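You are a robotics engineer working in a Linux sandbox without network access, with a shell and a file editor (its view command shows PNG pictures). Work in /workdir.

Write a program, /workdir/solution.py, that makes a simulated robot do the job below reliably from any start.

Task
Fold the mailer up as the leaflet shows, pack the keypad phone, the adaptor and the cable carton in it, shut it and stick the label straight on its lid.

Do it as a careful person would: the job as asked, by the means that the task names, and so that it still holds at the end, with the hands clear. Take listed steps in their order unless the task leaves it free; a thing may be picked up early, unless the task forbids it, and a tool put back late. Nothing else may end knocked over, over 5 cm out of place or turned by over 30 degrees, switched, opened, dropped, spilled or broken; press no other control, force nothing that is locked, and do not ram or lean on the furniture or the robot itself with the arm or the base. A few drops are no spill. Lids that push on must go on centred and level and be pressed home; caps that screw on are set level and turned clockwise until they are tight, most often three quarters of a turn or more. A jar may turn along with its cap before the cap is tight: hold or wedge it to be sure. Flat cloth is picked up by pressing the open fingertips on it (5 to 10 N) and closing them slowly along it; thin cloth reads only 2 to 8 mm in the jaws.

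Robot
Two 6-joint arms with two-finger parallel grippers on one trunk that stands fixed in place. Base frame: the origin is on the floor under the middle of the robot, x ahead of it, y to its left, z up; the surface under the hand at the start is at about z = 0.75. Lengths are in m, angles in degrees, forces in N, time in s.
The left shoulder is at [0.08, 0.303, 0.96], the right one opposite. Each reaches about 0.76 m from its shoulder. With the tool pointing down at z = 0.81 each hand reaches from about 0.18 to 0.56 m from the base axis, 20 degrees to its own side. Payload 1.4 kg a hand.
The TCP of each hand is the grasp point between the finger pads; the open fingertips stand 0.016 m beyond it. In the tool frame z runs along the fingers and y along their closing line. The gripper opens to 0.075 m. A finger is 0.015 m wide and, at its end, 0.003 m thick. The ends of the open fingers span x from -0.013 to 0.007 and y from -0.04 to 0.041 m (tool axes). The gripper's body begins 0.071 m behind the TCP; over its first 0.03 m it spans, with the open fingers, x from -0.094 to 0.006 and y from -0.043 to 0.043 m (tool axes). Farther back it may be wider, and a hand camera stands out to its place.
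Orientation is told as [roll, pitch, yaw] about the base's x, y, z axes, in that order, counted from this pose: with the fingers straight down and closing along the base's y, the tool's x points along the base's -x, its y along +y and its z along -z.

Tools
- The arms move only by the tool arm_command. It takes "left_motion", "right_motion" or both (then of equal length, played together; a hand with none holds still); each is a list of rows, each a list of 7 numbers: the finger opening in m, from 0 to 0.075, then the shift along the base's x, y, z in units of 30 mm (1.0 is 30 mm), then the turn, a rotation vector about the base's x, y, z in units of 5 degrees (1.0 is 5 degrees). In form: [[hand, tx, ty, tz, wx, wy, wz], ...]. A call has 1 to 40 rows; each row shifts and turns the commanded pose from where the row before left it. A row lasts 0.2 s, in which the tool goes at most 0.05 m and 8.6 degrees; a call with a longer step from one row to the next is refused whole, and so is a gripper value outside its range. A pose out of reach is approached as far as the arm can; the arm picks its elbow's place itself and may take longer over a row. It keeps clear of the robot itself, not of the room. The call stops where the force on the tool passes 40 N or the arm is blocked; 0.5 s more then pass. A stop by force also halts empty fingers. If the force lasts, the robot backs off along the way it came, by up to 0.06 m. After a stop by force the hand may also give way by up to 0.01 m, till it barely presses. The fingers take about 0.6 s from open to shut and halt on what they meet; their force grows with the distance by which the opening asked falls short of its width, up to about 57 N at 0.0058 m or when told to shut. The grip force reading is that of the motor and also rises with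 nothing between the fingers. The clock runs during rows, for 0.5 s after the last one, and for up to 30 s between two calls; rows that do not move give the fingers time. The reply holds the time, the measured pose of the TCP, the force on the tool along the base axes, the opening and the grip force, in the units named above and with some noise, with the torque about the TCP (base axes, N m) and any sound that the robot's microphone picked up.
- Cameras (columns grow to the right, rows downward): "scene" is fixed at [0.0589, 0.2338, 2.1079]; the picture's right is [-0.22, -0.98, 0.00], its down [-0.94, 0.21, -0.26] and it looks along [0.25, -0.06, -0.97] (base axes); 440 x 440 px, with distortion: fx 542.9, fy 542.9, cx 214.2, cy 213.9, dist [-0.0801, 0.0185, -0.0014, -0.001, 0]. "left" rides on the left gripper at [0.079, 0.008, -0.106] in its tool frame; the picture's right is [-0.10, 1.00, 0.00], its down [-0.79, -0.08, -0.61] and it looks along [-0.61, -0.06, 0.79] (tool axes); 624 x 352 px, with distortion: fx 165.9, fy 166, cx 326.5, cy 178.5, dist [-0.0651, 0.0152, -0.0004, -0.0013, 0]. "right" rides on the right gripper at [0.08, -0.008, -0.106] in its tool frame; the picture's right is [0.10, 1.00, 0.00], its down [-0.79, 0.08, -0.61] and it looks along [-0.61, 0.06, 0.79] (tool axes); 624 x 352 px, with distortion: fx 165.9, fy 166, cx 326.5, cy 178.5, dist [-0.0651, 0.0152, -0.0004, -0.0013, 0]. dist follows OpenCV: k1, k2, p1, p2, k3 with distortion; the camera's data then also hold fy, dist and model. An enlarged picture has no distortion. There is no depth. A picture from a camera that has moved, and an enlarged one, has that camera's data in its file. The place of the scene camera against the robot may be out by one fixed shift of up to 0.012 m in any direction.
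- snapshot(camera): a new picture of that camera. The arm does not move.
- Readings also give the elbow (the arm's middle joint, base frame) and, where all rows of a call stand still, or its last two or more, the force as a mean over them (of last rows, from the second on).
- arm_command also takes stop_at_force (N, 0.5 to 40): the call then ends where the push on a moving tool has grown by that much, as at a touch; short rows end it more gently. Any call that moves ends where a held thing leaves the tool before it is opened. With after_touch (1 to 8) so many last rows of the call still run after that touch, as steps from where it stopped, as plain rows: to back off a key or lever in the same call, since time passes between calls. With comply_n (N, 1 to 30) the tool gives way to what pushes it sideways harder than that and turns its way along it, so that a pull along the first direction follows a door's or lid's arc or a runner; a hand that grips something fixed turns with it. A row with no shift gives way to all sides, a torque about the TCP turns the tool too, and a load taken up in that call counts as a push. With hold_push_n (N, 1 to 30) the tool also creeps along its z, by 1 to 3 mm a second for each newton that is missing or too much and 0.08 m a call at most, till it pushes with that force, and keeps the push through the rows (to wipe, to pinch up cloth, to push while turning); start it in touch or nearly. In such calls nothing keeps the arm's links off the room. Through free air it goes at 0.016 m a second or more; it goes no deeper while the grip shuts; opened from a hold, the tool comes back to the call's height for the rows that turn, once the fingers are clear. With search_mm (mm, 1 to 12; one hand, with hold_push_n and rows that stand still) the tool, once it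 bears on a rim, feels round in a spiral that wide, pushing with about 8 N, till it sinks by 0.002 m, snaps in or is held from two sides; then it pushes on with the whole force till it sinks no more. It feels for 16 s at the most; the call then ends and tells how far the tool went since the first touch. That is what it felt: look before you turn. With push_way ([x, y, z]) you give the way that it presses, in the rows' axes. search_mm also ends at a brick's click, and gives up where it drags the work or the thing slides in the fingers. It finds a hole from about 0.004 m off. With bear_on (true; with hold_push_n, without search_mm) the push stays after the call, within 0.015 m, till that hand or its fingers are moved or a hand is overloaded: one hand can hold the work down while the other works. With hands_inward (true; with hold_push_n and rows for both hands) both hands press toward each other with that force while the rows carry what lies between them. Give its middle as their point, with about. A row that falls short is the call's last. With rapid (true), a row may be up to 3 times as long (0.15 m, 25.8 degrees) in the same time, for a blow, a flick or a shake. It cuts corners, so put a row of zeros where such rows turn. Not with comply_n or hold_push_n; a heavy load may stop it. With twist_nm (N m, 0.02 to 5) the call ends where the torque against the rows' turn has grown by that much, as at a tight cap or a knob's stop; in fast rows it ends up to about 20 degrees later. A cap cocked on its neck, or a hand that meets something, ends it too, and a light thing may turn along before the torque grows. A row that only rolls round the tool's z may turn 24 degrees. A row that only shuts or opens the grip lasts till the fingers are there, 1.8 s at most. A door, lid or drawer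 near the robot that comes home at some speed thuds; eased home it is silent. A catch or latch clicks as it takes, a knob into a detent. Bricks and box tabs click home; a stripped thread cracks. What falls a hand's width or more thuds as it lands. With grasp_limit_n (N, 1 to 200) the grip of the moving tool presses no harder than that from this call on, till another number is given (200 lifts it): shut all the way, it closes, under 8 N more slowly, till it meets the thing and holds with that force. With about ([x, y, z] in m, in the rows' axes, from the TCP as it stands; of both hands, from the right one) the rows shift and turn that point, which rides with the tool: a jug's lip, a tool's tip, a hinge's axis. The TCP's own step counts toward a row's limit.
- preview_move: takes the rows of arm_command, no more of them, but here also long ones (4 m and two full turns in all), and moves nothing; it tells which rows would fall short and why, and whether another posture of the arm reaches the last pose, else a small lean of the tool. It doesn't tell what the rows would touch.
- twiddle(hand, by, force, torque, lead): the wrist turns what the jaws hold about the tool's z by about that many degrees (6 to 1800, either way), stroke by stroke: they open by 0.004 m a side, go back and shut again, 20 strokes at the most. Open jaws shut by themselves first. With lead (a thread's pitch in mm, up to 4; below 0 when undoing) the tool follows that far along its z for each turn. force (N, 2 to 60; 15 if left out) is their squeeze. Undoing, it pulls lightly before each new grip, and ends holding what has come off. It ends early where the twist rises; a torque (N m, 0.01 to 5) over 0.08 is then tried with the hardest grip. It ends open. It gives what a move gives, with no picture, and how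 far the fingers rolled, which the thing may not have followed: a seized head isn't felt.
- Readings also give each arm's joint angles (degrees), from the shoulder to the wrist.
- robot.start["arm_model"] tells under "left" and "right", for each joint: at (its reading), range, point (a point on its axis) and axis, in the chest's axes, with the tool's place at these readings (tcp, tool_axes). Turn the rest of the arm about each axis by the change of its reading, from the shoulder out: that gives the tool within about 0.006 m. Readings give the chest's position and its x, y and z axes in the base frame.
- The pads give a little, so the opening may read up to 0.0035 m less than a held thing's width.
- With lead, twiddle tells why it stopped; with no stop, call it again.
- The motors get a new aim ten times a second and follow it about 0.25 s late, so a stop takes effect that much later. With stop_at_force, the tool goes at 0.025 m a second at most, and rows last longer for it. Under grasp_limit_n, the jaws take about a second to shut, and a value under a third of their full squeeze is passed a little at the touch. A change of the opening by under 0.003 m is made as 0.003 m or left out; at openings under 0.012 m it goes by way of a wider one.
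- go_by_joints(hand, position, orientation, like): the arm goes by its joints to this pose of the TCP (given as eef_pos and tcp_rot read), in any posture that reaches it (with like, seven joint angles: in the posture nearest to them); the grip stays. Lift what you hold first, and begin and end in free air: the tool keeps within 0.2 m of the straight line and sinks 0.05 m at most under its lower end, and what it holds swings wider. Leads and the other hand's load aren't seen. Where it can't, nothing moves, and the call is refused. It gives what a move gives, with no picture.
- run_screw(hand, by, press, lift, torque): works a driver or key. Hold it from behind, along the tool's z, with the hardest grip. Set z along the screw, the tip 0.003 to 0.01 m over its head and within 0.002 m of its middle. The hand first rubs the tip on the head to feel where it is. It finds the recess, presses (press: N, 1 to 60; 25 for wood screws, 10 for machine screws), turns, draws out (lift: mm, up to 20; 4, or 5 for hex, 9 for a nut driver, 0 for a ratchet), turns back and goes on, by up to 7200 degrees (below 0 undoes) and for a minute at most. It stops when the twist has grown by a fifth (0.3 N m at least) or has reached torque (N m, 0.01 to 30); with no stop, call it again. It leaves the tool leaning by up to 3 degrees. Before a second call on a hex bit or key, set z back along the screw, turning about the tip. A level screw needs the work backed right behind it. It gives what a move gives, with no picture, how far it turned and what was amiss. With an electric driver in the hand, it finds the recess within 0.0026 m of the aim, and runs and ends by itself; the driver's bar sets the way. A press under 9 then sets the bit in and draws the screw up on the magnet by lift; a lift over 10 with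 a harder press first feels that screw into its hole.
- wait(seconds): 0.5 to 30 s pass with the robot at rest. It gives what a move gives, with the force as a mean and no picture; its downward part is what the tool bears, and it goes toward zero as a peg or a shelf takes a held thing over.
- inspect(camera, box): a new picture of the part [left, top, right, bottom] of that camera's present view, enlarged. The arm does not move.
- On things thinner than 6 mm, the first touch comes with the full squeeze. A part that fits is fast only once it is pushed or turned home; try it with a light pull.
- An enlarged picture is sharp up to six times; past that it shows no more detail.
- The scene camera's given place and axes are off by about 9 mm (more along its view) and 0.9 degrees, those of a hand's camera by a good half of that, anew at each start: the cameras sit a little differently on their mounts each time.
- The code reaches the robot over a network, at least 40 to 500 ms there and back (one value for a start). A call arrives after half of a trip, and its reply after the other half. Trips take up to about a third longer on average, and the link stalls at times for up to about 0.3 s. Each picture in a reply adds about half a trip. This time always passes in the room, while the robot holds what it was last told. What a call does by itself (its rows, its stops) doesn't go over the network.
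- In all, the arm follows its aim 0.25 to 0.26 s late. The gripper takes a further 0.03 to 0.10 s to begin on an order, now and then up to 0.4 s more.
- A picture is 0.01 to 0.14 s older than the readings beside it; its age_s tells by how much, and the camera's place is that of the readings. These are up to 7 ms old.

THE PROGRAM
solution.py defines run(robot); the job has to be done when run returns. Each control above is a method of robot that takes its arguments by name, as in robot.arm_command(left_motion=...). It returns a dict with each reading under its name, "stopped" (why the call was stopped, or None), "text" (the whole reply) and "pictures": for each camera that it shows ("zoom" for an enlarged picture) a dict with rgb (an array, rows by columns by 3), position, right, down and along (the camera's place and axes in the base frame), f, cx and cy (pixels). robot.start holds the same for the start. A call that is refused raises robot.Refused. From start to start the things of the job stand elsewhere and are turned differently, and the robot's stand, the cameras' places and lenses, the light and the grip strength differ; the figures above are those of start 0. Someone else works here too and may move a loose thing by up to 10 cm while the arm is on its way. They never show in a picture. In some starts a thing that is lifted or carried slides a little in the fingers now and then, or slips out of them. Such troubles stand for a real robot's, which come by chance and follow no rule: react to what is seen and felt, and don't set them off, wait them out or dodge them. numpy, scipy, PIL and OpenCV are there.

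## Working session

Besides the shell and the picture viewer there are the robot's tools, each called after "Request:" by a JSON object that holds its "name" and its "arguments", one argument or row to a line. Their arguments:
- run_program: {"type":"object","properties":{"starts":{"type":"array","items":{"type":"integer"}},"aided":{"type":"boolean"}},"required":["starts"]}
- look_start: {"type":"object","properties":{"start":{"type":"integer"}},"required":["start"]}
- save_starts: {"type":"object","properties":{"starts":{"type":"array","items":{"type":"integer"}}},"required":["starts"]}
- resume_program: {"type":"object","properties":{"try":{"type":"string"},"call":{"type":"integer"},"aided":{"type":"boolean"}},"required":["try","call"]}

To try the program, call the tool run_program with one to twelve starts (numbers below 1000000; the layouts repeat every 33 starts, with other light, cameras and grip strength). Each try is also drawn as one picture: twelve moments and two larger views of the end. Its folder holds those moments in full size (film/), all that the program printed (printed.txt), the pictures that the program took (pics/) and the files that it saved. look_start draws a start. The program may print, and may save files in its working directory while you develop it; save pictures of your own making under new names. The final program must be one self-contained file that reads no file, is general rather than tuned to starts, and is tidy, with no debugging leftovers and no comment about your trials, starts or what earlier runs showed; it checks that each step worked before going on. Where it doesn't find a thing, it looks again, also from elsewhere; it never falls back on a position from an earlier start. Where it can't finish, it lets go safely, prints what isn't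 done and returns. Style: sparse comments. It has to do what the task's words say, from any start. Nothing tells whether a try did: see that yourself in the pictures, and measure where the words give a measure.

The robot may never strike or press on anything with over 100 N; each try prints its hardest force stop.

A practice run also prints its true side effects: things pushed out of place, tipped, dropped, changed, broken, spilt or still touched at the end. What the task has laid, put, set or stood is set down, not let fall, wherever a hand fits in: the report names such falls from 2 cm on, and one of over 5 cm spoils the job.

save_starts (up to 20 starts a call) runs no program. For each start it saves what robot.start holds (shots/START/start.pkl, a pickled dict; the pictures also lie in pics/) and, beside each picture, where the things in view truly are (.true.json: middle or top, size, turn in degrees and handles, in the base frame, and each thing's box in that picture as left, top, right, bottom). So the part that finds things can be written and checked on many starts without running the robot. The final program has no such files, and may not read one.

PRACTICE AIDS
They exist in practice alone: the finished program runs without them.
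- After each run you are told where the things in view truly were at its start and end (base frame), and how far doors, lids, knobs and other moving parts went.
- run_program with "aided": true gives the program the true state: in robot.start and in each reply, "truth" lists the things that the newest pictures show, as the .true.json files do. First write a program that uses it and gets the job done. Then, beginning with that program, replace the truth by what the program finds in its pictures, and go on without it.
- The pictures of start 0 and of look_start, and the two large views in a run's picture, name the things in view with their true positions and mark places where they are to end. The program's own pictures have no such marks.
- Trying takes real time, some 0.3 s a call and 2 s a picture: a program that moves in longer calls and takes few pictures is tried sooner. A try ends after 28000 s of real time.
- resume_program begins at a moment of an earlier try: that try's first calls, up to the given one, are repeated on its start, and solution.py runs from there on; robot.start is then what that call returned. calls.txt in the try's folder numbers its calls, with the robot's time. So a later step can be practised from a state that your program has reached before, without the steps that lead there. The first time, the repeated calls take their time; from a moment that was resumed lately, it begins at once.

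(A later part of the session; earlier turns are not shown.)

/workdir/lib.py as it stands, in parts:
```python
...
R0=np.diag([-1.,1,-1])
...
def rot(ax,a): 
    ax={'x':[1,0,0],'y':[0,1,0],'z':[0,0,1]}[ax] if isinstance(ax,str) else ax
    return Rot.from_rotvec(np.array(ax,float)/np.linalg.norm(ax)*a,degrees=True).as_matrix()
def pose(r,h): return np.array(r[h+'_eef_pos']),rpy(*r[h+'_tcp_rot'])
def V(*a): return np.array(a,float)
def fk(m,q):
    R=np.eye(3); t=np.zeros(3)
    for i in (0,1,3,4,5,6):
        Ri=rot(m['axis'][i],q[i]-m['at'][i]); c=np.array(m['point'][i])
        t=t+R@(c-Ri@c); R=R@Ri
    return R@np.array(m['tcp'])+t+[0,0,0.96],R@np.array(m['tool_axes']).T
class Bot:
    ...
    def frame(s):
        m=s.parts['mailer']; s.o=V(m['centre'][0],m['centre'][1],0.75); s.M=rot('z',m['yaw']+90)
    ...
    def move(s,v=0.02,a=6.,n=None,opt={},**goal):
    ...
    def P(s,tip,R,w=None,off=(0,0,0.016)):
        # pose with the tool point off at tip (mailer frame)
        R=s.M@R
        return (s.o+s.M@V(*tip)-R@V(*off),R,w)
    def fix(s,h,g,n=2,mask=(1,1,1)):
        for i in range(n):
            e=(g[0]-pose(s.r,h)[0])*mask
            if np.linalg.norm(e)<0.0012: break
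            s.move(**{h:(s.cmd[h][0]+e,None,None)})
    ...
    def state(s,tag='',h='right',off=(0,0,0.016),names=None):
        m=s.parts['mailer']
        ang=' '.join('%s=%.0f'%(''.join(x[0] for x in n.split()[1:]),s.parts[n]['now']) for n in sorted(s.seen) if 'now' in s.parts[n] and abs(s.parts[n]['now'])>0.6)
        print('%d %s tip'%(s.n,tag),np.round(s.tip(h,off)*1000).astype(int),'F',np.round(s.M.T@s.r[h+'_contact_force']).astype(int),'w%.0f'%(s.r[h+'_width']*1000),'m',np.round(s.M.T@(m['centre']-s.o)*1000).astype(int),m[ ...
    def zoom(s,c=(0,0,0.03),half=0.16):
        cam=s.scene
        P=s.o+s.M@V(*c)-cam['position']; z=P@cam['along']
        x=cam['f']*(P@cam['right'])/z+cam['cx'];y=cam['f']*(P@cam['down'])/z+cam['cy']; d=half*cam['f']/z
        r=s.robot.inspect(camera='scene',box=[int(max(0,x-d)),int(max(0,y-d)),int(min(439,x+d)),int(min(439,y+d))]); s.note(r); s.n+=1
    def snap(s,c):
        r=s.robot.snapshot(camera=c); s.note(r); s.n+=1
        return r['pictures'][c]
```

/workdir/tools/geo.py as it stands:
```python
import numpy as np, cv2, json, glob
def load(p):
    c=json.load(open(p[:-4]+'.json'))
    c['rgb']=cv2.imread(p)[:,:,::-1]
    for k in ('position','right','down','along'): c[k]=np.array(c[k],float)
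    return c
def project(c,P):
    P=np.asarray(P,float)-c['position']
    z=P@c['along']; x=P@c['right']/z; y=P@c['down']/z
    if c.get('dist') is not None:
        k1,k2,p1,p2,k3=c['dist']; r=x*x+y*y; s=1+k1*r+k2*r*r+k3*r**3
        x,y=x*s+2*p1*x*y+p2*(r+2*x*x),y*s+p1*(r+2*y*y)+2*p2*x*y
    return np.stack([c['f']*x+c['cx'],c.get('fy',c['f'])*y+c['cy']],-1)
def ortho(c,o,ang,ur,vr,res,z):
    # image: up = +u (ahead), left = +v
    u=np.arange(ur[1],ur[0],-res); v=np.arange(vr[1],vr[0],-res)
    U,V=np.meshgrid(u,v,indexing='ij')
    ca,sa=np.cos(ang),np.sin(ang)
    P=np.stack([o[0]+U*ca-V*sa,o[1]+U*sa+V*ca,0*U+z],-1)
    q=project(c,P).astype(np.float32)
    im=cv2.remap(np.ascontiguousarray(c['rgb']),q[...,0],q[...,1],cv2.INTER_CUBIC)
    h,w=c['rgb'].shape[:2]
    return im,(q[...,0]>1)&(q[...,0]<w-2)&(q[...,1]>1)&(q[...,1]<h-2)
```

```bash
cd /workdir
cat > exp.py <<'E'
def run(robot):
    b=Bot(robot); b.frame()
    off=(0,0.0,0.016)
    u=-0.078
    def at(a,r=0.035,tilt=35):
        t=np.radians(a)
        return b.P((u,-0.0865-r*np.cos(t)-0.005*np.sin(t),max(0.003,r*np.sin(t)-0.005*np.cos(t))),rot('x',tilt)@R0,0,off)
    b.move(right=b.P((u,-0.17,0.06),rot('x',35)@R0,0,off))
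    g=b.P((u,-0.155,0.004),rot('x',35)@R0,0,off); b.move(right=g); b.fix('right',g); b.state('ready')
    for top in (60,80,100,120,140,160):
        b.move(right=[at(a) for a in range(10,top+1,10)],v=0.005); b.state('push %d'%top)
        b.move(right=[at(a) for a in range(top,9,-10)],v=0.01); b.state('back')
    b.snap('right')
E
cat lib.py exp.py > solution.py; tail -3 runs/013*/calls.txt
```

```text
21 32.8 s arm_command
22 38.6 s wait
23 38.9 s snapshot
```

Request:
{"name": "resume_program", "arguments": {
  "try": "013_start22",
  "call": 22,
  "aided": true
}}

```text
start 22: the program ran to its end; ended at 93 s after 17 calls; force stops 0; side effects: mp box is still touched; picture: runs/014_start22/film.png
truly, at the start (base frame, m): mailer middle [0.383, -0.005, 0.751], turned -96.0 degrees; keypad phone middle [0.407, 0.303, 0.758], turned 165.0 degrees; mailer inside top [0.387, -0.005, 0.753], turned -96.0 degrees; adaptor middle [0.557, 0.204, 0.761], turned -84.0 degrees; cable carton middle [0.68, 0.129, 0.759], turned 166.0 degrees; label middle [0.544, -0.313, 0.825], turned -106.0 degrees; mailer right front ear middle [0.287, -0.111, 0.751], turned to -0.0 degrees (shut 90.0, open 0.0); mailer right outer wall middle [0.369, -0.132, 0.751], turned to -0.0 degrees (shut 90.0, open 0.0); mailer right wall top middle [0.365, -0.166, 0.751], turned to 0.0 degrees (shut 90.0, open 0.0); mailer front wall middle [0.299, 0.005, 0.751], turned to -0.0 degrees (shut 90.0, open 0.0); mailer right inner wall middle [0.361, -0.2, 0.751], turned to 0.0 degrees (shut 90.0, open 0.0); mailer right back ear middle [0.454, -0.13, 0.751], turned to 0.0 degrees (shut 90.0, open 0.0); mailer back wall middle [0.468, -0.014, 0.751], turned to -0.0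 degrees (shut 90.0, open 0.0); mailer left front ear middle [0.313, 0.12, 0.751], turned to -0.0 degrees (shut 90.0, open 0.0); mailer left wall top middle [0.401, 0.157, 0.751], turned to 0.0 degrees (shut 90.0, open 0.0); mailer left inner wall middle [0.405, 0.191, 0.751], turned to 0.0 degrees (shut 90.0, open 0.0)
truly, at the end (base frame, m): mailer middle [0.384, -0.008, 0.751], turned -96.0 degrees; keypad phone middle [0.407, 0.303, 0.758], turned 165.0 degrees; mailer inside top [0.388, -0.008, 0.753], turned -96.0 degrees; adaptor middle [0.557, 0.204, 0.761], turned -84.0 degrees; cable carton middle [0.68, 0.129, 0.759], turned 166.0 degrees; label middle [0.544, -0.313, 0.825], turned -106.0 degrees; mailer right front ear middle [0.289, -0.095, 0.775], turned to 78.2 degrees (shut 90.0, open 0.0); mailer left front ear middle [0.313, 0.117, 0.752], turned to 0.0 degrees (shut 90.0, open 0.0); mailer right outer wall middle [0.369, -0.134, 0.752], turned to 0.0 degrees (shut 90.0, open 0.0); mailer front wall middle [0.299, 0.002, 0.752], turned to 0.1 degrees (shut 90.0, open 0.0); mailer left outer wall middle [0.398, 0.119, 0.752], turned to 0.0 degrees (shut 90.0, open 0.0); mailer right wall top middle [0.365, -0.169, 0.752], turned to -0.0 degrees (shut 90.0, open 0.0); mailer right inner wall middle [0.362, -0.203, 0.752], turned to -0.0 degrees (shut 90.0, open 0.0); mailer left wall top middle [0.402, 0.154, 0.752], turned to -0.0 degrees (shut 90.0, open 0.0); mailer left back ear middle [0.48, 0.099, 0.751], turned to 0.0 degrees (shut 90.0, open 0.0); mailer back wall middle [0.469, -0.017, 0.752], turned to -0.0 degrees (shut 90.0, open 0.0)
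truly, parts that move: mailer right front ear turns from 90 (shut) to 0 (open) degrees: -0 at the start, -0 to 148.8 on the way, 78.2 at the end; mailer right outer wall turns from 90 (shut) to 0 (open) degrees: -0 at the start, -0 to -0 on the way, 0 at the end; mailer right wall top turns from 90 (shut) to 0 (open) degrees: 0 at the start, 0 to 0 on the way, -0 at the end; mailer front wall turns from 90 (shut) to 0 (open) degrees: -0 at the start, -0 to 0.6 on the way, 0.1 at the end; mailer right inner wall turns from 90 (shut) to 0 (open) degrees: 0 at the start, 0 to 0 on the way, -0 at the end; mailer right back ear turns from 90 (shut) to 0 (open) degrees: 0 at the start, 0 to 0 on the way, 0 at the end; mailer back wall turns from 90 (shut) to 0 (open) degrees: -0 at the start, -0 to -0 on the way, -0 at the end; mailer left front ear turns from 90 (shut) to 0 (open) degrees: -0 at the start, -0 to -0 on the way, 0 at the end
4 ready tip [ -79 -155    3] F [-1 -3  3] w0 m [0 0 1] -96.0 0 rfe=15
5 push 60 tip [ -82 -128   22] F [ 0 -5  2] w0 m [0 0 1] -96.0 0 rfe=34
6 back tip [ -82 -136    4] F [ 0 -5  3] w0 m [0 0 1] -96.0 0 rfe=13
7 push 80 tip [ -84 -112   29] F [-1 -2 -1] w0 m [0 0 1] -96.0 0 rfe=57
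8 back tip [ -77 -127    8] F [-1 -1  1] w0 m [0 0 1] -96.0 0 rfe=32
9 push 100 tip [-83 -97  33] F [-1 -2 -1] w0 m [ 0 -1  1] -96.0 0 rfe=77
10 back tip [ -76 -126   11] F [-1  1  1] w0 m [ 0 -1  1] -96.0 0 rfe=38
11 push 120 tip [-84 -84  35] F [-1 -2  0] w0 m [ 0 -1  1] -96.0 0 rfe=102
12 back tip [ -77 -124    9] F [-1  1  2] w0 m [ 1 -1  1] -96.0 0 rfe=51
13 push 140 tip [-84 -71  31] F [-1 -3  1] w0 m [ 1 -1  1] -96.0 0 rfe=128
14 back tip [ -77 -125   10] F [-1  0  0] w0 m [ 1 -1  1] -96.0 0 rfe=67
15 push 160 tip [-83 -62  23] F [-1 -2  1] w0 m [ 1 -1  1] -96.0 0 rfe=149
16 back tip [ -76 -125   10] F [0 0 1] w0 m [ 1 -2  1] -96.0 0 rfe=78
```

```bash
cd /workdir
cat > exp.py <<'E'
def run(robot):
    b=Bot(robot); b.frame(); b.scene=robot.start['pictures']['scene']
    rng=np.random.default_rng(1); log=[]
    for h,o,sg in (('right','left',-1),('left','right',1)):
        b.move(**{o:(V(0.25,-sg*0.42,0.95),R0,0.075)},v=0.04)
        gs=[]
        for i in range(16):
            tip=(rng.uniform(-0.1,0.03),sg*rng.uniform(-0.02,0.2),rng.uniform(0.03,0.1))
            R=rot('y',rng.uniform(-35,5))@rot('x',-sg*rng.uniform(-5,40))@rot('z',-sg*rng.uniform(-30,90))@R0
            gs.append(b.P(tip,R,0.075))
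        g=b.P((-0.02,sg*0.1,0.05),R0,0.075)
        for d in ((0,0.03,0),(0,-0.03,0),(0.03,0,0),(-0.03,0,0),(0,0,0.03),(0,0,-0.02)):
            gs.append([(g[0]+d,g[1],g[2]),g])
        for g in gs:
            b.move(**{h:g},v=0.03)
            pic=b.snap(h)
            log.append((h,{k:v for k,v in b.r.items() if k not in('pictures','text','truth')},pic,b.parts['mailer']))
    pickle.dump((robot.start,log),open('calib.pkl','wb'))
E
cat lib.py exp.py > solution.py
```

```text
(no output)
```

Request:
{"name": "run_program", "arguments": {
  "starts": [22,13],
  "aided": true
}}

```text
start 22: the program ran to its end; ended at 120 s after 90 calls; force stops 0; side effects: none; picture: runs/015_start22/film.png
truly, at the start (base frame, m): mailer middle [0.383, -0.005, 0.751], turned -96.0 degrees; keypad phone middle [0.407, 0.303, 0.758], turned 165.0 degrees; mailer inside top [0.387, -0.005, 0.753], turned -96.0 degrees; adaptor middle [0.557, 0.204, 0.761], turned -84.0 degrees; cable carton middle [0.68, 0.129, 0.759], turned 166.0 degrees; label middle [0.544, -0.313, 0.825], turned -106.0 degrees; mailer right front ear middle [0.287, -0.111, 0.751], turned to -0.0 degrees (shut 90.0, open 0.0); mailer right outer wall middle [0.369, -0.132, 0.751], turned to -0.0 degrees (shut 90.0, open 0.0); mailer right wall top middle [0.365, -0.166, 0.751], turned to 0.0 degrees (shut 90.0, open 0.0); mailer front wall middle [0.299, 0.005, 0.751], turned to -0.0 degrees (shut 90.0, open 0.0); mailer right inner wall middle [0.361, -0.2, 0.751], turned to 0.0 degrees (shut 90.0, open 0.0); mailer right back ear middle [0.454, -0.13, 0.751], turned to 0.0 degrees (shut 90.0, open 0.0); mailer back wall middle [0.468, -0.014, 0.751], turned to -0.0 degrees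 (shut 90.0, open 0.0); mailer left front ear middle [0.313, 0.12, 0.751], turned to -0.0 degrees (shut 90.0, open 0.0); mailer left wall top middle [0.401, 0.157, 0.751], turned to 0.0 degrees (shut 90.0, open 0.0); mailer left inner wall middle [0.405, 0.191, 0.751], turned to 0.0 degrees (shut 90.0, open 0.0)
truly, at the end (base frame, m): mailer middle [0.385, -0.009, 0.752], turned -96.0 degrees; keypad phone middle [0.407, 0.303, 0.758], turned 165.0 degrees; mailer inside top [0.389, -0.009, 0.753], turned -96.0 degrees; adaptor middle [0.557, 0.204, 0.761], turned -84.0 degrees; cable carton middle [0.68, 0.129, 0.759], turned 166.0 degrees; label middle [0.544, -0.313, 0.825], turned -106.0 degrees; mailer left outer wall middle [0.399, 0.118, 0.752], turned to -0.0 degrees (shut 90.0, open 0.0); mailer left front ear middle [0.314, 0.116, 0.752], turned to 0.1 degrees (shut 90.0, open 0.0); mailer left wall top middle [0.403, 0.153, 0.752], turned to 0.6 degrees (shut 90.0, open 0.0); mailer left inner wall middle [0.406, 0.187, 0.752], turned to -0.0 degrees (shut 90.0, open 0.0); mailer left back ear middle [0.481, 0.098, 0.752], turned to 0.0 degrees (shut 90.0, open 0.0); mailer front wall middle [0.3, 0.0, 0.752], turned to 0.1 degrees (shut 90.0, open 0.0); mailer back wall middle [0.47, -0.018, 0.752], turned to -0.0 degrees (shut 90.0, open 0.0); mailer left lid wing middle [0.565, 0.08, 0.752], turned to 0.0 degrees (shut 90.0, open 0.0); mailer lid middle [0.554, -0.027, 0.752], turned to 0.0 degrees (shut 90.0, open 0.0); mailer right front ear middle [0.289, -0.115, 0.752], turned to -0.0 degrees (shut 90.0, open 0.0)
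truly, parts that move: mailer right front ear turns from 90 (shut) to 0 (open) degrees: -0 at the start, -0 to -0 on the way, -0 at the end; mailer right outer wall turns from 90 (shut) to 0 (open) degrees: -0 at the start, -0 to -0 on the way, 0 at the end; mailer right wall top turns from 90 (shut) to 0 (open) degrees: 0 at the start, 0 to 0 on the way, 0 at the end; mailer front wall turns from 90 (shut) to 0 (open) degrees: -0 at the start, -0 to 0.1 on the way, 0.1 at the end; mailer right inner wall turns from 90 (shut) to 0 (open) degrees: 0 at the start, 0 to 0 on the way, 0 at the end; mailer right back ear turns from 90 (shut) to 0 (open) degrees: 0 at the start, 0 to 0 on the way, 0 at the end; mailer back wall turns from 90 (shut) to 0 (open) degrees: -0 at the start, -0 to -0 on the way, -0 at the end; mailer left front ear turns from 90 (shut) to 0 (open) degrees: -0 at the start, -0 to 0.1 on the way, 0.1 at the end

start 13: the program ran to its end; ended at 115 s after 90 calls; force stops 0; side effects: none; picture: runs/015_start13/film.png
truly, at the start (base frame, m): mailer middle [0.361, 0.028, 0.751], turned -86.0 degrees; keypad phone middle [0.355, 0.357, 0.758], turned 131.0 degrees; mailer inside top [0.365, 0.028, 0.753], turned -86.0 degrees; adaptor middle [0.561, 0.262, 0.761], turned 79.0 degrees; cable carton middle [0.627, 0.171, 0.759], turned -80.0 degrees; label middle [0.492, -0.286, 0.825], turned -69.0 degrees; mailer left wall top middle [0.35, 0.19, 0.751], turned to 0.0 degrees (shut 90.0, open 0.0); mailer left inner wall middle [0.348, 0.224, 0.751], turned to 0.0 degrees (shut 90.0, open 0.0); mailer left outer wall middle [0.352, 0.155, 0.751], turned to -0.0 degrees (shut 90.0, open 0.0); mailer left front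 ear middle [0.269, 0.139, 0.751], turned to -0.0 degrees (shut 90.0, open 0.0); mailer left back ear middle [0.437, 0.149, 0.751], turned to 0.0 degrees (shut 90.0, open 0.0); mailer front wall middle [0.276, 0.023, 0.751], turned to 0.0 degrees (shut 90.0, open 0.0); mailer left lid wing middle [0.523, 0.146, 0.751], turned to 0.0 degrees (shut 90.0, open 0.0); mailer back wall middle [0.446, 0.034, 0.751], turned to -0.0 degrees (shut 90.0, open 0.0); green lead middle [0.353, 0.451, 0.752]; green plug middle [0.462, 0.427, 0.756], turned -90.0 degrees
truly, at the end (base frame, m): mailer middle [0.361, 0.028, 0.751], turned -86.0 degrees; keypad phone middle [0.355, 0.357, 0.758], turned 131.0 degrees; mailer inside top [0.365, 0.028, 0.753], turned -86.0 degrees; adaptor middle [0.561, 0.262, 0.761], turned 79.0 degrees; cable carton middle [0.627, 0.171, 0.759], turned -80.0 degrees; label middle [0.492, -0.286, 0.825], turned -69.0 degrees; mailer left outer wall middle [0.352, 0.155, 0.751], turned to -0.0 degrees (shut 90.0, open 0.0); mailer left front ear middle [0.269, 0.139, 0.751], turned to -0.0 degrees (shut 90.0, open 0.0); mailer left wall top middle [0.35, 0.19, 0.751], turned to 0.0 degrees (shut 90.0, open 0.0); mailer left inner wall middle [0.348, 0.224, 0.751], turned to 0.0 degrees (shut 90.0, open 0.0); mailer left back ear middle [0.437, 0.149, 0.751], turned to 0.0 degrees (shut 90.0, open 0.0); mailer front wall middle [0.276, 0.023, 0.751], turned to 0.0 degrees (shut 90.0, open 0.0); mailer back wall middle [0.446, 0.034, 0.751], turned to -0.0 degrees (shut 90.0, open 0.0); mailer left lid wing middle [0.523, 0.146, 0.751], turned to 0.0 degrees (shut 90.0, open 0.0); mailer lid middle [0.53, 0.039, 0.751], turned to -0.0 degrees (shut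 90.0, open 0.0); mailer right front ear middle [0.284, -0.093, 0.751], turned to -0.0 degrees (shut 90.0, open 0.0)
truly, parts that move: mailer left wall top turns from 90 (shut) to 0 (open) degrees: 0 at the start, 0 to 0 on the way, 0 at the end; mailer left inner wall turns from 90 (shut) to 0 (open) degrees: 0 at the start, 0 to 0 on the way, 0 at the end; mailer left outer wall turns from 90 (shut) to 0 (open) degrees: -0 at the start, -0 to -0 on the way, -0 at the end; mailer left front ear turns from 90 (shut) to 0 (open) degrees: -0 at the start, -0 to -0 on the way, -0 at the end; mailer left back ear turns from 90 (shut) to 0 (open) degrees: 0 at the start, 0 to 0 on the way, 0 at the end; mailer front wall turns from 90 (shut) to 0 (open) degrees: 0 at the start, 0 to 0 on the way, 0 at the end; mailer left lid wing turns from 90 (shut) to 0 (open) degrees: 0 at the start, 0 to 0 on the way, 0 at the end; mailer back wall turns from 90 (shut) to 0 (open) degrees: -0 at the start, -0 to -0 on the way, -0 at the end
```

```bash
cd /workdir; ls runs/015_start22 runs/015_start13; python3 - <<'E'
import pickle,cv2,numpy as np
st,log=pickle.load(open('/workdir/runs/015_start13/calib.pkl','rb'))
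ims=[cv2.resize(log[i][2]['rgb'][:,:,::-1],(468,264),interpolation=cv2.INTER_AREA) for i in (0,2,4,6,8,16,22,24,26)]
cv2.imwrite('/workdir/view/a.png',np.vstack([np.hstack(ims[i:i+3]) for i in (0,3,6)]))
E
```

```text
runs/015_start13:
calib.pkl
calls.txt
film
film.png
pics
printed.txt
solution.py

runs/015_start22:
calib.pkl
calls.txt
film
film.png
pics
printed.txt
solution.py
```

View /workdir/view/a.png

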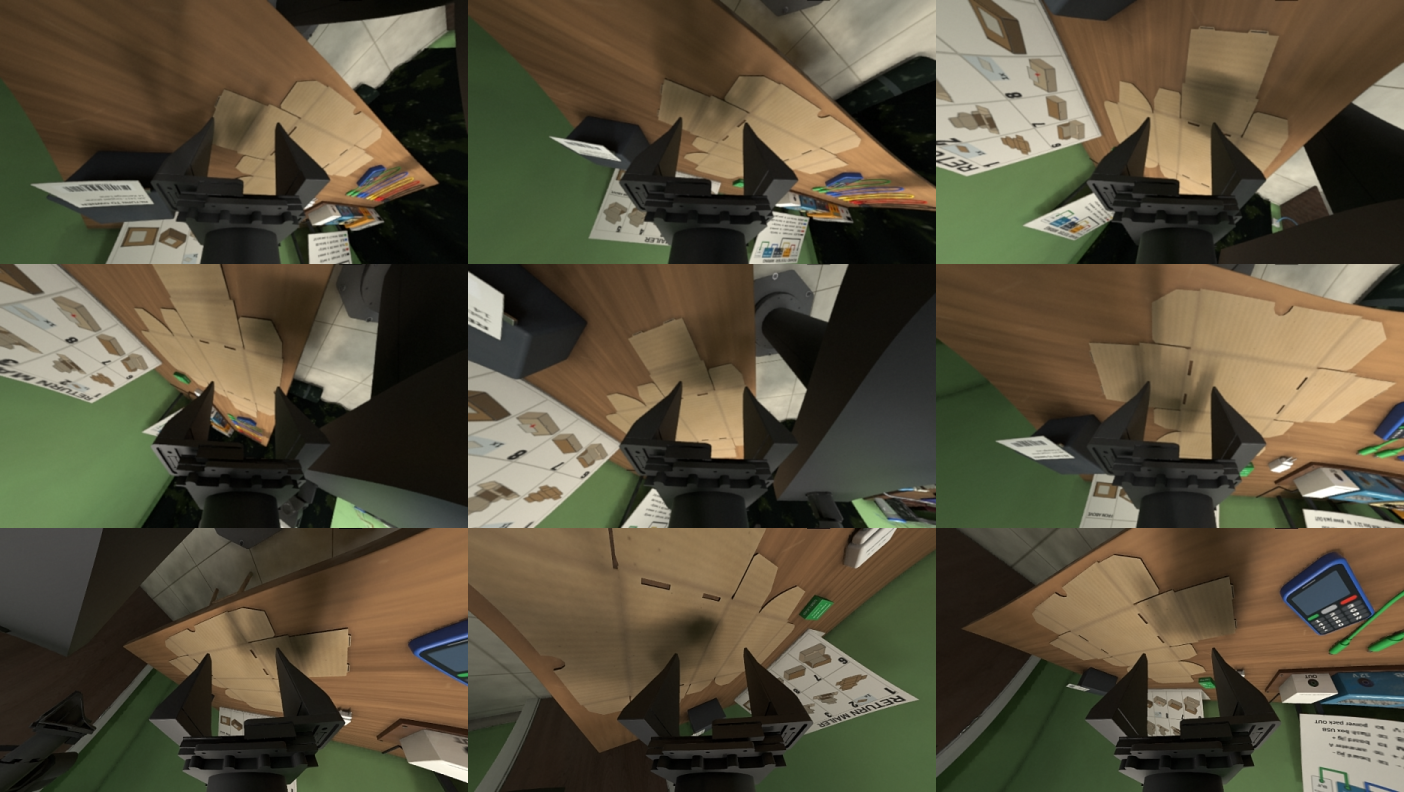

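```bash
cd /workdir
cat > tools/calib.py <<'E'
import sys; sys.path.insert(0,'/workdir/tools'); sys.path.insert(0,'/workdir')
from geo import *
from lib import *
from scipy.optimize import least_squares
from scipy.ndimage import map_coordinates, gaussian_filter
half=[(-116.2,10.5),(-116.2,93),(-115,93),(-113.5,118),(-99.5,142),(-60,142),(-56.5,139),None,(-55.5,143),(-55.5,160),(-52,160),(-48.5,227.6),None,(-16,227.6),(16,227.6),None,(48.5,227.6),(52,160),(55.5,160),(55.5,143),None,(56.5,139),(60,142),(99.5,142),(113.5,118),(114.5,104),None,(126,103),(137,117),(151,130),(164,138.5),(196,138.5),(215,85.5),(221.5,85.5),(221.5,80),(260,80),(272,74),(278,57),(278,0)]
def samples(step=0.005):
    P=[];N=[]
    for a,b in zip(half,half[1:]):
        if a is None or b is None: continue
        a=np.array(a)/1e3;b=np.array(b)/1e3; L=np.linalg.norm(b-a)
        if L<0.008: continue
        t=(b-a)/L; n=int(L/step)
        for s in (np.arange(n)+0.5)/n:
            p=a+(b-a)*s
            for m in (1,-1):
                P.append((p[0],m*p[1],0.003)); N.append((-t[1],m*t[0],0))
    return np.array(P),np.array(N)
SP,SN=samples()
def moved(c,x):
    d=dict(c); R=Rot.from_rotvec(x[3:]).as_matrix()
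    piv=c['pivot']
    d['position']=piv+R@(c['position']-piv)+x[:3]
    for k in ('right','down','along'): d[k]=R@c[k]
    return d
def fit(c,o,M,draw=None):
    rgb=c['rgb'].astype(np.float32)
    P=SP@M.T+o; N=SN@M.T; T=np.cross([0,0,1],N)
    L=np.log(cv2.GaussianBlur(rgb,(0,0),0.8)+6)
    chroma=cv2.GaussianBlur(L[...,1]-L[...,0],(0,0),1.2)
    x=np.zeros(6); H,W=chroma.shape
    for it,rad in enumerate((22,16,12,8,5,3,3)):
        d=moved(c,x); q=project(d,P); t=project(d,P+T*1e-3)-q; n=project(d,P+N*1e-3)-q
        t/=np.linalg.norm(t,axis=1)[:,None]; m=np.c_[-t[:,1],t[:,0]]; m*=np.sign((m*n).sum(1))[:,None]
        Q=P-d['position']
        ok=(Q@d['along']>0.4*np.linalg.norm(Q,axis=1))&(q[:,0]>8)&(q[:,0]<W-8)&(q[:,1]>8)&(q[:,1]<H-8)
        s=np.arange(-rad-4,rad+4.1,0.5)
        g=q[:,None]+m[:,None]*s[:,None]
        smp=lambda im:map_coordinates(im,[g[...,1],g[...,0]],order=1,mode='nearest')
        ch=smp(chroma); lu=smp(L[...,1]); red=smp(L[...,0]-L[...,2])
        k=6 if it<4 else 2
        stepf=lambda a,k:a[:,8-k:a.shape[1]-8-k]-a[:,8+k:a.shape[1]-8+k]
        sc=stepf(ch,6)+0.3*stepf(lu,4) if it<4 else stepf(lu,2)
        inside=red[:,:-16]; outside=red[:,16:]
        sc=np.where((inside>0.3)&(outside>0.35)&(stepf(ch,8)>0.05),sc,0)
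        j=np.clip(sc.argmax(1),1,sc.shape[1]-2); r=np.arange(len(j))
        a,b,cc=sc[r,j-1],sc[r,j],sc[r,j+1]
        off=s[8+j]+0.5*np.clip(0.5*(a-cc)/np.minimum(a-2*b+cc,-1e-6),-1,1)
        ok&=b>0.1
        e=(q+m*off[:,None])[ok]; mm=m[ok]
        f=lambda x:np.r_[((project(moved(c,x),P[ok])-e)*mm).sum(1),x[:3]/0.02,x[3:]/0.1]
        res=least_squares(f,x,loss='cauchy',f_scale=max(0.4,rad/5),x_scale=[1,1,1,5,5,5]); x=res.x
    rr=res.fun[:-6]
    cov=np.linalg.inv(res.jac.T@res.jac)*0.4**2
    if draw is not None:
        im=c['rgb'][:,:,::-1].copy()
        for p in project(moved(c,x),P)[ok]: cv2.circle(im,(int(p[0]),int(p[1])),1,(0,0,255),-1)
        draw.append(im)
    return x,ok.sum(),np.median(abs(rr)),cov
if __name__=='__main__':
    for run in sys.argv[1:]:
        st,log=pickle.load(open(f'/workdir/runs/{run}/calib.pkl','rb')); out=[]; draw=[]
        for h,r,c,m in log:
            p,R=pose(r,h); c['pivot']=p+R[:,2]*0.016
            o=V(*m['centre'][:2],0.75); M=rot('z',m['yaw']+90)
            x,n,med,cov=fit(c,o,M,draw)
            print(h[0],np.round(r[h+'_joint angles']).astype(int)[[0,1,3,4,5,6]],np.round(x[:3]*1e3,1),np.round(np.degrees(x[3:]),1),n,round(med,2))
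            out.append((h,r,{k:v for k,v in c.items() if k!='rgb'},x,n,med,cov,o,M))
        pickle.dump((st['arm_model'],out),open(f'/workdir/runs/{run}/fit.pkl','wb'))
        ims=[draw[i] for i in (0,4,16,22,24,26)]
        cv2.imwrite('/workdir/view/a.png',np.vstack([np.hstack(ims[i:i+3]) for i in (0,3)]))
E
python3 tools/calib.py 015_start22 > view/c22.txt; python3 tools/calib.py 015_start13
```

```text
r [ 21  29 110  42  81  -4] [ 1.6 -3.5  3.3] [-0.5 -2.   1.2] 152 0.32
r [ 36  16 134 -12  81  -7] [-0.7 -5.7  3.5] [-0.8 -1.7  0.7] 201 0.17
r [ 37  14 128  22  98  13] [-1.  -0.9  4.7] [-0.4 -1.5  1.3] 209 0.21
r [ 60  12 128  13  99 -37] [ 1.1 -3.4  4.8] [-0.9 -1.9  0.7] 181 0.3
r [ 41  21 120  18 102 -52] [-0.6 -0.4  7.4] [-1.  -1.5  0.9] 164 0.14
r [ 47  28 103  30  77 -35] [ 3.9 -5.8  2.8] [-0.7 -2.   1.2] 156 0.12
r [ 55   0 154 -12  97 -31] [-0.4 -4.9  6. ] [-0.9 -1.9  0.6] 197 0.14
r [ 46  21 110  26  87 -20] [ 0.  -2.5  3.6] [-0.7 -1.9  1.2] 188 0.16
r [ 39  14 121  40  89 -31] [ 1.6 -1.9  5.9] [-0.5 -1.5  1.4] 152 0.14
r [ 42  22 113  22  64  16] [ 1.1 -5.2  0.1] [-0.5 -2.2  0.9] 184 0.15
r [ 43  24 115  14  68  38] [-0.4 -5.5  0.6] [-0.3 -2.3  0.9] 193 0.22
r [ 38  26 103  53  86   6] [ 0.9 -0.5  3.1] [-0.3 -1.8  1.3] 133 0.31
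r [ 43  16 134 -11  89 -49] [-1.7 -3.1  6.1] [-1.2 -1.9  0.6] 190 0.19
r [ 12  13 132   6  64  12] [-3.3 -4.1  4.4] [-1.  -1.8  1. ] 198 0.13
r [ 49  26 105  19 100  31] [-3.3 -3.6  3. ] [-0.4 -1.6  1.1] 181 0.14
r [ 53  26 115  10 110  22] [-2.  -3.9  2.7] [-0.5 -1.4  1. ] 191 0.21
r [35 38 93 50 91 31] [-0.8 -0.2  2.8] [-0.4 -1.6  1.4] 179 0.35
r [34 37 94 49 91 31] [ 0.6 -1.8  3.2] [-0.4 -1.8  1.2] 177 0.3
r [34 39 93 50 90 30] [ 0.8 -1.8  2.8] [-0.4 -1.6  1.2] 184 0.33
r [35 37 93 49 90 31] [-0.9 -0.1  2.9] [-0.3 -2.   1.4] 194 0.3
r [35 36 93 50 90 31] [-0.6  0.1  3.3] [-0.4 -1.6  1.4] 198 0.35
r [35 38 94 49 90 31] [-0.6  0.   2.8] [-0.4 -1.7  1.4] 177 0.35
l [ 24   3 142  18  72   7] [ 0.7  4.7 -5.4] [-0.1  0.3  0.3] 187 0.14
l [ 18   7 132  15  79  26] [-1.9  3.2 -5.2] [-0.   0.5 -0.4] 193 0.16
l [ 46  25 119   9 109 -17] [ 5.7  7.8 -7.2] [ 0.5  0.9 -0.2] 164 0.11
l [ 38  21 123   8  83  14] [ 2.2  6.3 -8.6] [ 0.5  0.5 -0.6] 175 0.22
l [ 17  -1 139  17  83   6] [-0.7  3.2 -5.5] [-0.2  0.4 -0.2] 240 0.2
l [ 56  15 129  16 104  16] [ 4.2  7.9 -7.7] [ 0.9  0.7 -0.1] 207 0.15
l [ 17  14 119  34  72 -58] [ 1.9  1.  -4.3] [-0.5  0.5 -0.1] 217 0.18
l [ 30  19 125  19  94  46] [-0.9  6.2 -5.3] [0.1 0.8 0.2] 164 0.12
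l [ 11  16 130  25  74  28] [-1.7  2.4 -5.1] [-0.6  0.2  0.1] 219 0.25
l [ 34  38  91  50  90 -19] [ 3.4  6.3 -6.7] [-0.3  0.8  0.4] 158 0.18
l [ 44  17 125  28  83 -37] [ 4.2  5.2 -7.5] [0.3 0.7 0.2] 171 0.19
l [ 36   3 141  11  94 -46] [ 2.3  2.5 -5.9] [ 0.   0.8 -0.5] 205 0.13
l [  6 -16 153  18  71  -6] [ 0.1  1.2 -5.2] [-0.5  0.  -0.2] 232 0.15
l [ 17  15 149 -12  60  19] [ 0.6  3.5 -4.7] [-0.   0.1  0.2] 185 0.26
l [32 37 95 51 92 29] [ 1.2  7.2 -6. ] [-0.5  0.3  0.4] 159 0.34
l [ 28  21 114  20  70 -12] [ 1.7  3.3 -7.3] [ 0.1  0.5 -0.3] 189 0.14
l [ 28  28 108  43  89  32] [-0.1  6.8 -5. ] [-0.4  0.5  0.3] 204 0.34
l [ 28  30 107  44  89  32] [-1.8  5.  -5.7] [-0.3  0.5  0.1] 174 0.34
l [ 28  30 107  44  90  32] [-0.7  6.8 -5.7] [-0.3  0.5  0.4] 179 0.36
l [ 29  28 108  44  90  33] [-1.1  4.6 -5.1] [-0.3  0.5  0.2] 200 0.32
l [ 29  28 107  44  90  33] [-1.4  5.  -4.8] [-0.3  0.6  0.1] 209 0.28
l [ 29  30 108  44  90  33] [-1.2  4.8 -5.6] [-0.4  0.5  0.1] 169 0.33
```

```bash
cd /workdir; cat > tools/calib2.py <<'E'
import sys; sys.path.insert(0,'/workdir/tools'); sys.path.insert(0,'/workdir')
from lib import *
from scipy.optimize import least_squares
def axes(m,q):
    R=np.eye(3); t=np.zeros(3); out=[]
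    for i in (0,1,3,4,5,6):
        c=np.array(m['point'][i]); out.append((R@np.array(m['axis'][i]),R@c+t+[0,0,0.96]))
        Ri=rot(m['axis'][i],q[i]-m['at'][i]); t=t+R@(c-Ri@c); R=R@Ri
    return out
for run in sys.argv[1:]:
    am,out=pickle.load(open(f'/workdir/runs/{run}/fit.pkl','rb'))
    print(run,'fk err',np.max([np.linalg.norm(fk(am[h],r[h+'_joint angles'])[0]-r[h+'_eef_pos']) for h,r,*_ in out]))
    for mode in ('joint','joint+sag','joint+sag+base'):
      for hand in ('right','left'):
        A=[];B=[];Wt=[]
        for h,r,c,x,n,med,cov,o,M in out:
            if h!=hand or med>0.4: continue
            p,R=pose(r,h); piv=c['pivot']; ax=axes(am[h],r[h+'_joint angles'])
            J=np.array([np.r_[np.cross(a,piv-pt),a] for a,pt in ax]).T
            C=np.c_[np.vstack([R,np.zeros((3,3))]),np.vstack([np.array([np.cross(a,piv-c['position']) for a in R.T]).T,R])]
            hc=p+R@V(-0.04,0,-0.1)
            masses=[(ax[1][1]/2+ax[2][1]/2,1.2,1),(ax[2][1]/2+ax[3][1]/2,1.0,2),(ax[4][1],0.8,3),(hc,0.7,5)]
            tau=np.array([sum(np.cross(cm-pt,[0,0,-9.8*ms])@a for cm,ms,k in masses if k>=j) for j,(a,pt) in enumerate(ax)])
            cols=[J,C]
            if 'sag' in mode: cols.append((J*tau)[:,1:5])
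            Bm=np.c_[np.vstack([np.eye(3),np.zeros((3,3))]),np.r_[np.cross([0,0,1],piv-o),0,0,1]]
            if 'base' in mode: cols.append(Bm)
            A.append(np.hstack(cols));B.append(x)
        A=np.array(A);B=np.array(B)
        w=np.array([1/0.7e-3]*3+[1/0.0025]*3)
        sig=[0.03]*6+[0.004]*3+[0.007]*3+([0.02]*4 if 'sag' in mode else [])+([0.003]*3+[0.007] if 'base' in mode else [])
        s=np.linalg.lstsq(np.vstack([(A*w[:,None]).reshape(-1,A.shape[2]),np.diag(1/np.array(sig))]),np.r_[(B*w).ravel(),np.zeros(len(sig))],rcond=None)[0]
        res=B-A@s
        np.set_printoptions(precision=2)
        print(mode,hand,'q',np.degrees(s[:6]),'cam',s[6:9]*1e3,np.degrees(s[9:12]),'rest',s[12:]*1e3,'rms',res[:,:3].std(0)*1e3,np.degrees(res[:,3:].std(0)))
E
python3 tools/calib2.py 015_start13 015_start22; head -22 view/c22.txt | cut -c1-80 | awk 'NR%2==1'
```

```text
015_start13 fk err 0.0008436417566825668
joint right q [ 0.58 -0.18  0.9  -1.72  1.6  -1.03] cam [ 1.85 -0.71 -6.79] [-0.34  0.12  0.01] rest [] rms [0.9  1.31 1.04] [0.23 0.18 0.23]
joint left q [-0.86  0.42  0.08  0.15 -0.57 -0.79] cam [0.93 1.86 3.79] [ 0.09 -0.17 -0.01] rest [] rms [0.98 1.24 0.9 ] [0.2  0.15 0.22]
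joint+sag right q [ 0.55 -0.92 -0.03 -1.71  1.58 -1.06] cam [ 1.71 -0.57 -5.15] [-0.33  0.17  0.01] rest [ 0.83  3.64  6.05 15.36] rms [1.02 1.17 0.92] [0.2  0.14 0.23]
joint+sag left q [-0.86 -0.42 -0.01  0.11 -0.67 -0.8 ] cam [1.11 2.16 5.83] [-0.02 -0.19 -0.01] rest [ 1.18 -0.14 14.93 -2.03] rms [0.76 1.16 0.86] [0.17 0.1  0.23]
joint+sag+base right q [ 0.37 -0.79 -0.22 -1.85  1.52 -1.37] cam [ 1.7  -1.15 -5.6 ] [-0.37  0.12 -0.01] rest [ 0.66  4.84  5.98 12.71 -0.48  1.7   0.29 -3.3 ] rms [0.81 1.1  0.95] [0.19 0.14 0.24]
joint+sag+base left q [-0.87 -0.8   0.73 -0.3  -0.63 -0.84] cam [0.99 2.47 4.73] [ 0.04 -0.21 -0.03] rest [ 1.49 -0.03 13.31  2.44  2.26 -1.81  0.37  0.45] rms [0.68 1.01 0.92] [0.17 0.09 0.23]
015_start22 fk err 0.0009800909073673497
joint right q [-0.52  1.93 -2.19  2.35  1.28 -1.91] cam [-3.09 -1.98  4.13] [-0.44 -0.31 -0.11] rest [] rms [1.24 2.53 1.21] [0.31 0.26 0.21]
joint left q [ 0.65  1.65 -2.69  3.68  3.05 -2.67] cam [ 4.02 -0.72 -2.17] [0.16 0.11 0.14] rest [] rms [2.13 1.85 1.09] [0.2  0.21 0.21]
joint+sag right q [-0.5   2.57 -3.63  2.19  1.05 -1.87] cam [-3.39 -2.44  5.19] [-0.15 -0.31 -0.13] rest [-1.96  5.52  6.66 -5.19] rms [1.09 2.29 0.74] [0.38 0.11 0.21]
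joint+sag left q [ 0.56  1.86 -2.76  3.54  2.78 -2.76] cam [ 4.61 -0.71 -0.09] [-0.12  0.07  0.17] rest [-0.79 -0.81 19.5  -1.91] rms [1.58 1.58 0.76] [0.16 0.23 0.2 ]
joint+sag+base right q [-0.04 -0.58  0.33  1.11  1.4  -1.14] cam [-4.54 -2.54  4.62] [-0.3  -0.2  -0.04] rest [ 0.21  3.24  4.13 14.56 10.3   4.94 -0.11  7.82] rms [0.8  1.14 0.8 ] [0.17 0.1  0.2 ]
joint+sag+base left q [ 0.47 -0.02 -0.15  2.15  2.86 -2.79] cam [ 4.66  0.27 -2.18] [ 0.04 -0.06  0.14] rest [ 0.44  0.71 13.12 17.56  7.82 -6.76  1.77 -1.49] rms [0.79 0.91 0.53] [0.13 0.15 0.2 ]
r [ 16  24 116  39  81   2] [ 6.7 -3.7 -4.9] [-1.5  0.9  1.4] 124 0.19
r [ 34  11 132  23 100  19] [ 9.7 -6.5 -5. ] [-2.   0.8  1.4] 185 0.2
r [ 37  18 123  19 104 -46] [ 8.3 -0.4 -4.2] [-2.3  1.1  1.4] 161 0.15
r [ 56  -1 155 -10 104 -23] [12.2 -4.5 -5.2] [-2.9 -0.1  0.8] 190 0.15
r [ 36  11 125  39  89 -24] [ 7.9 -3.4 -4. ] [-2.1  0.8  1.6] 136 0.15
r [ 38  22 119  11  71  43] [ 10.1  -7.5 -11.8] [-2.3  0.   0.8] 145 0.15
r [ 40  13 137 -11  94 -43] [ 8.4  0.3 -5.8] [-2.7  0.7  0.9] 166 0.16
r [ 44  24 107  20 103  36] [ 10.6 -10.   -7.2] [-2.4  0.4  1.2] 181 0.15
r [ 30  34 100  47  90  37] [ 7.2 -8.4 -6.4] [-1.9  0.6  1.5] 112 0.22
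r [30 34 99 47 90 36] [ 7.8 -9.7 -6.1] [-2.   0.6  1.2] 113 0.19
r [30 33 99 47 90 36] [ 7.2 -7.5 -4.8] [-2.   0.8  1.5] 164 0.23
```

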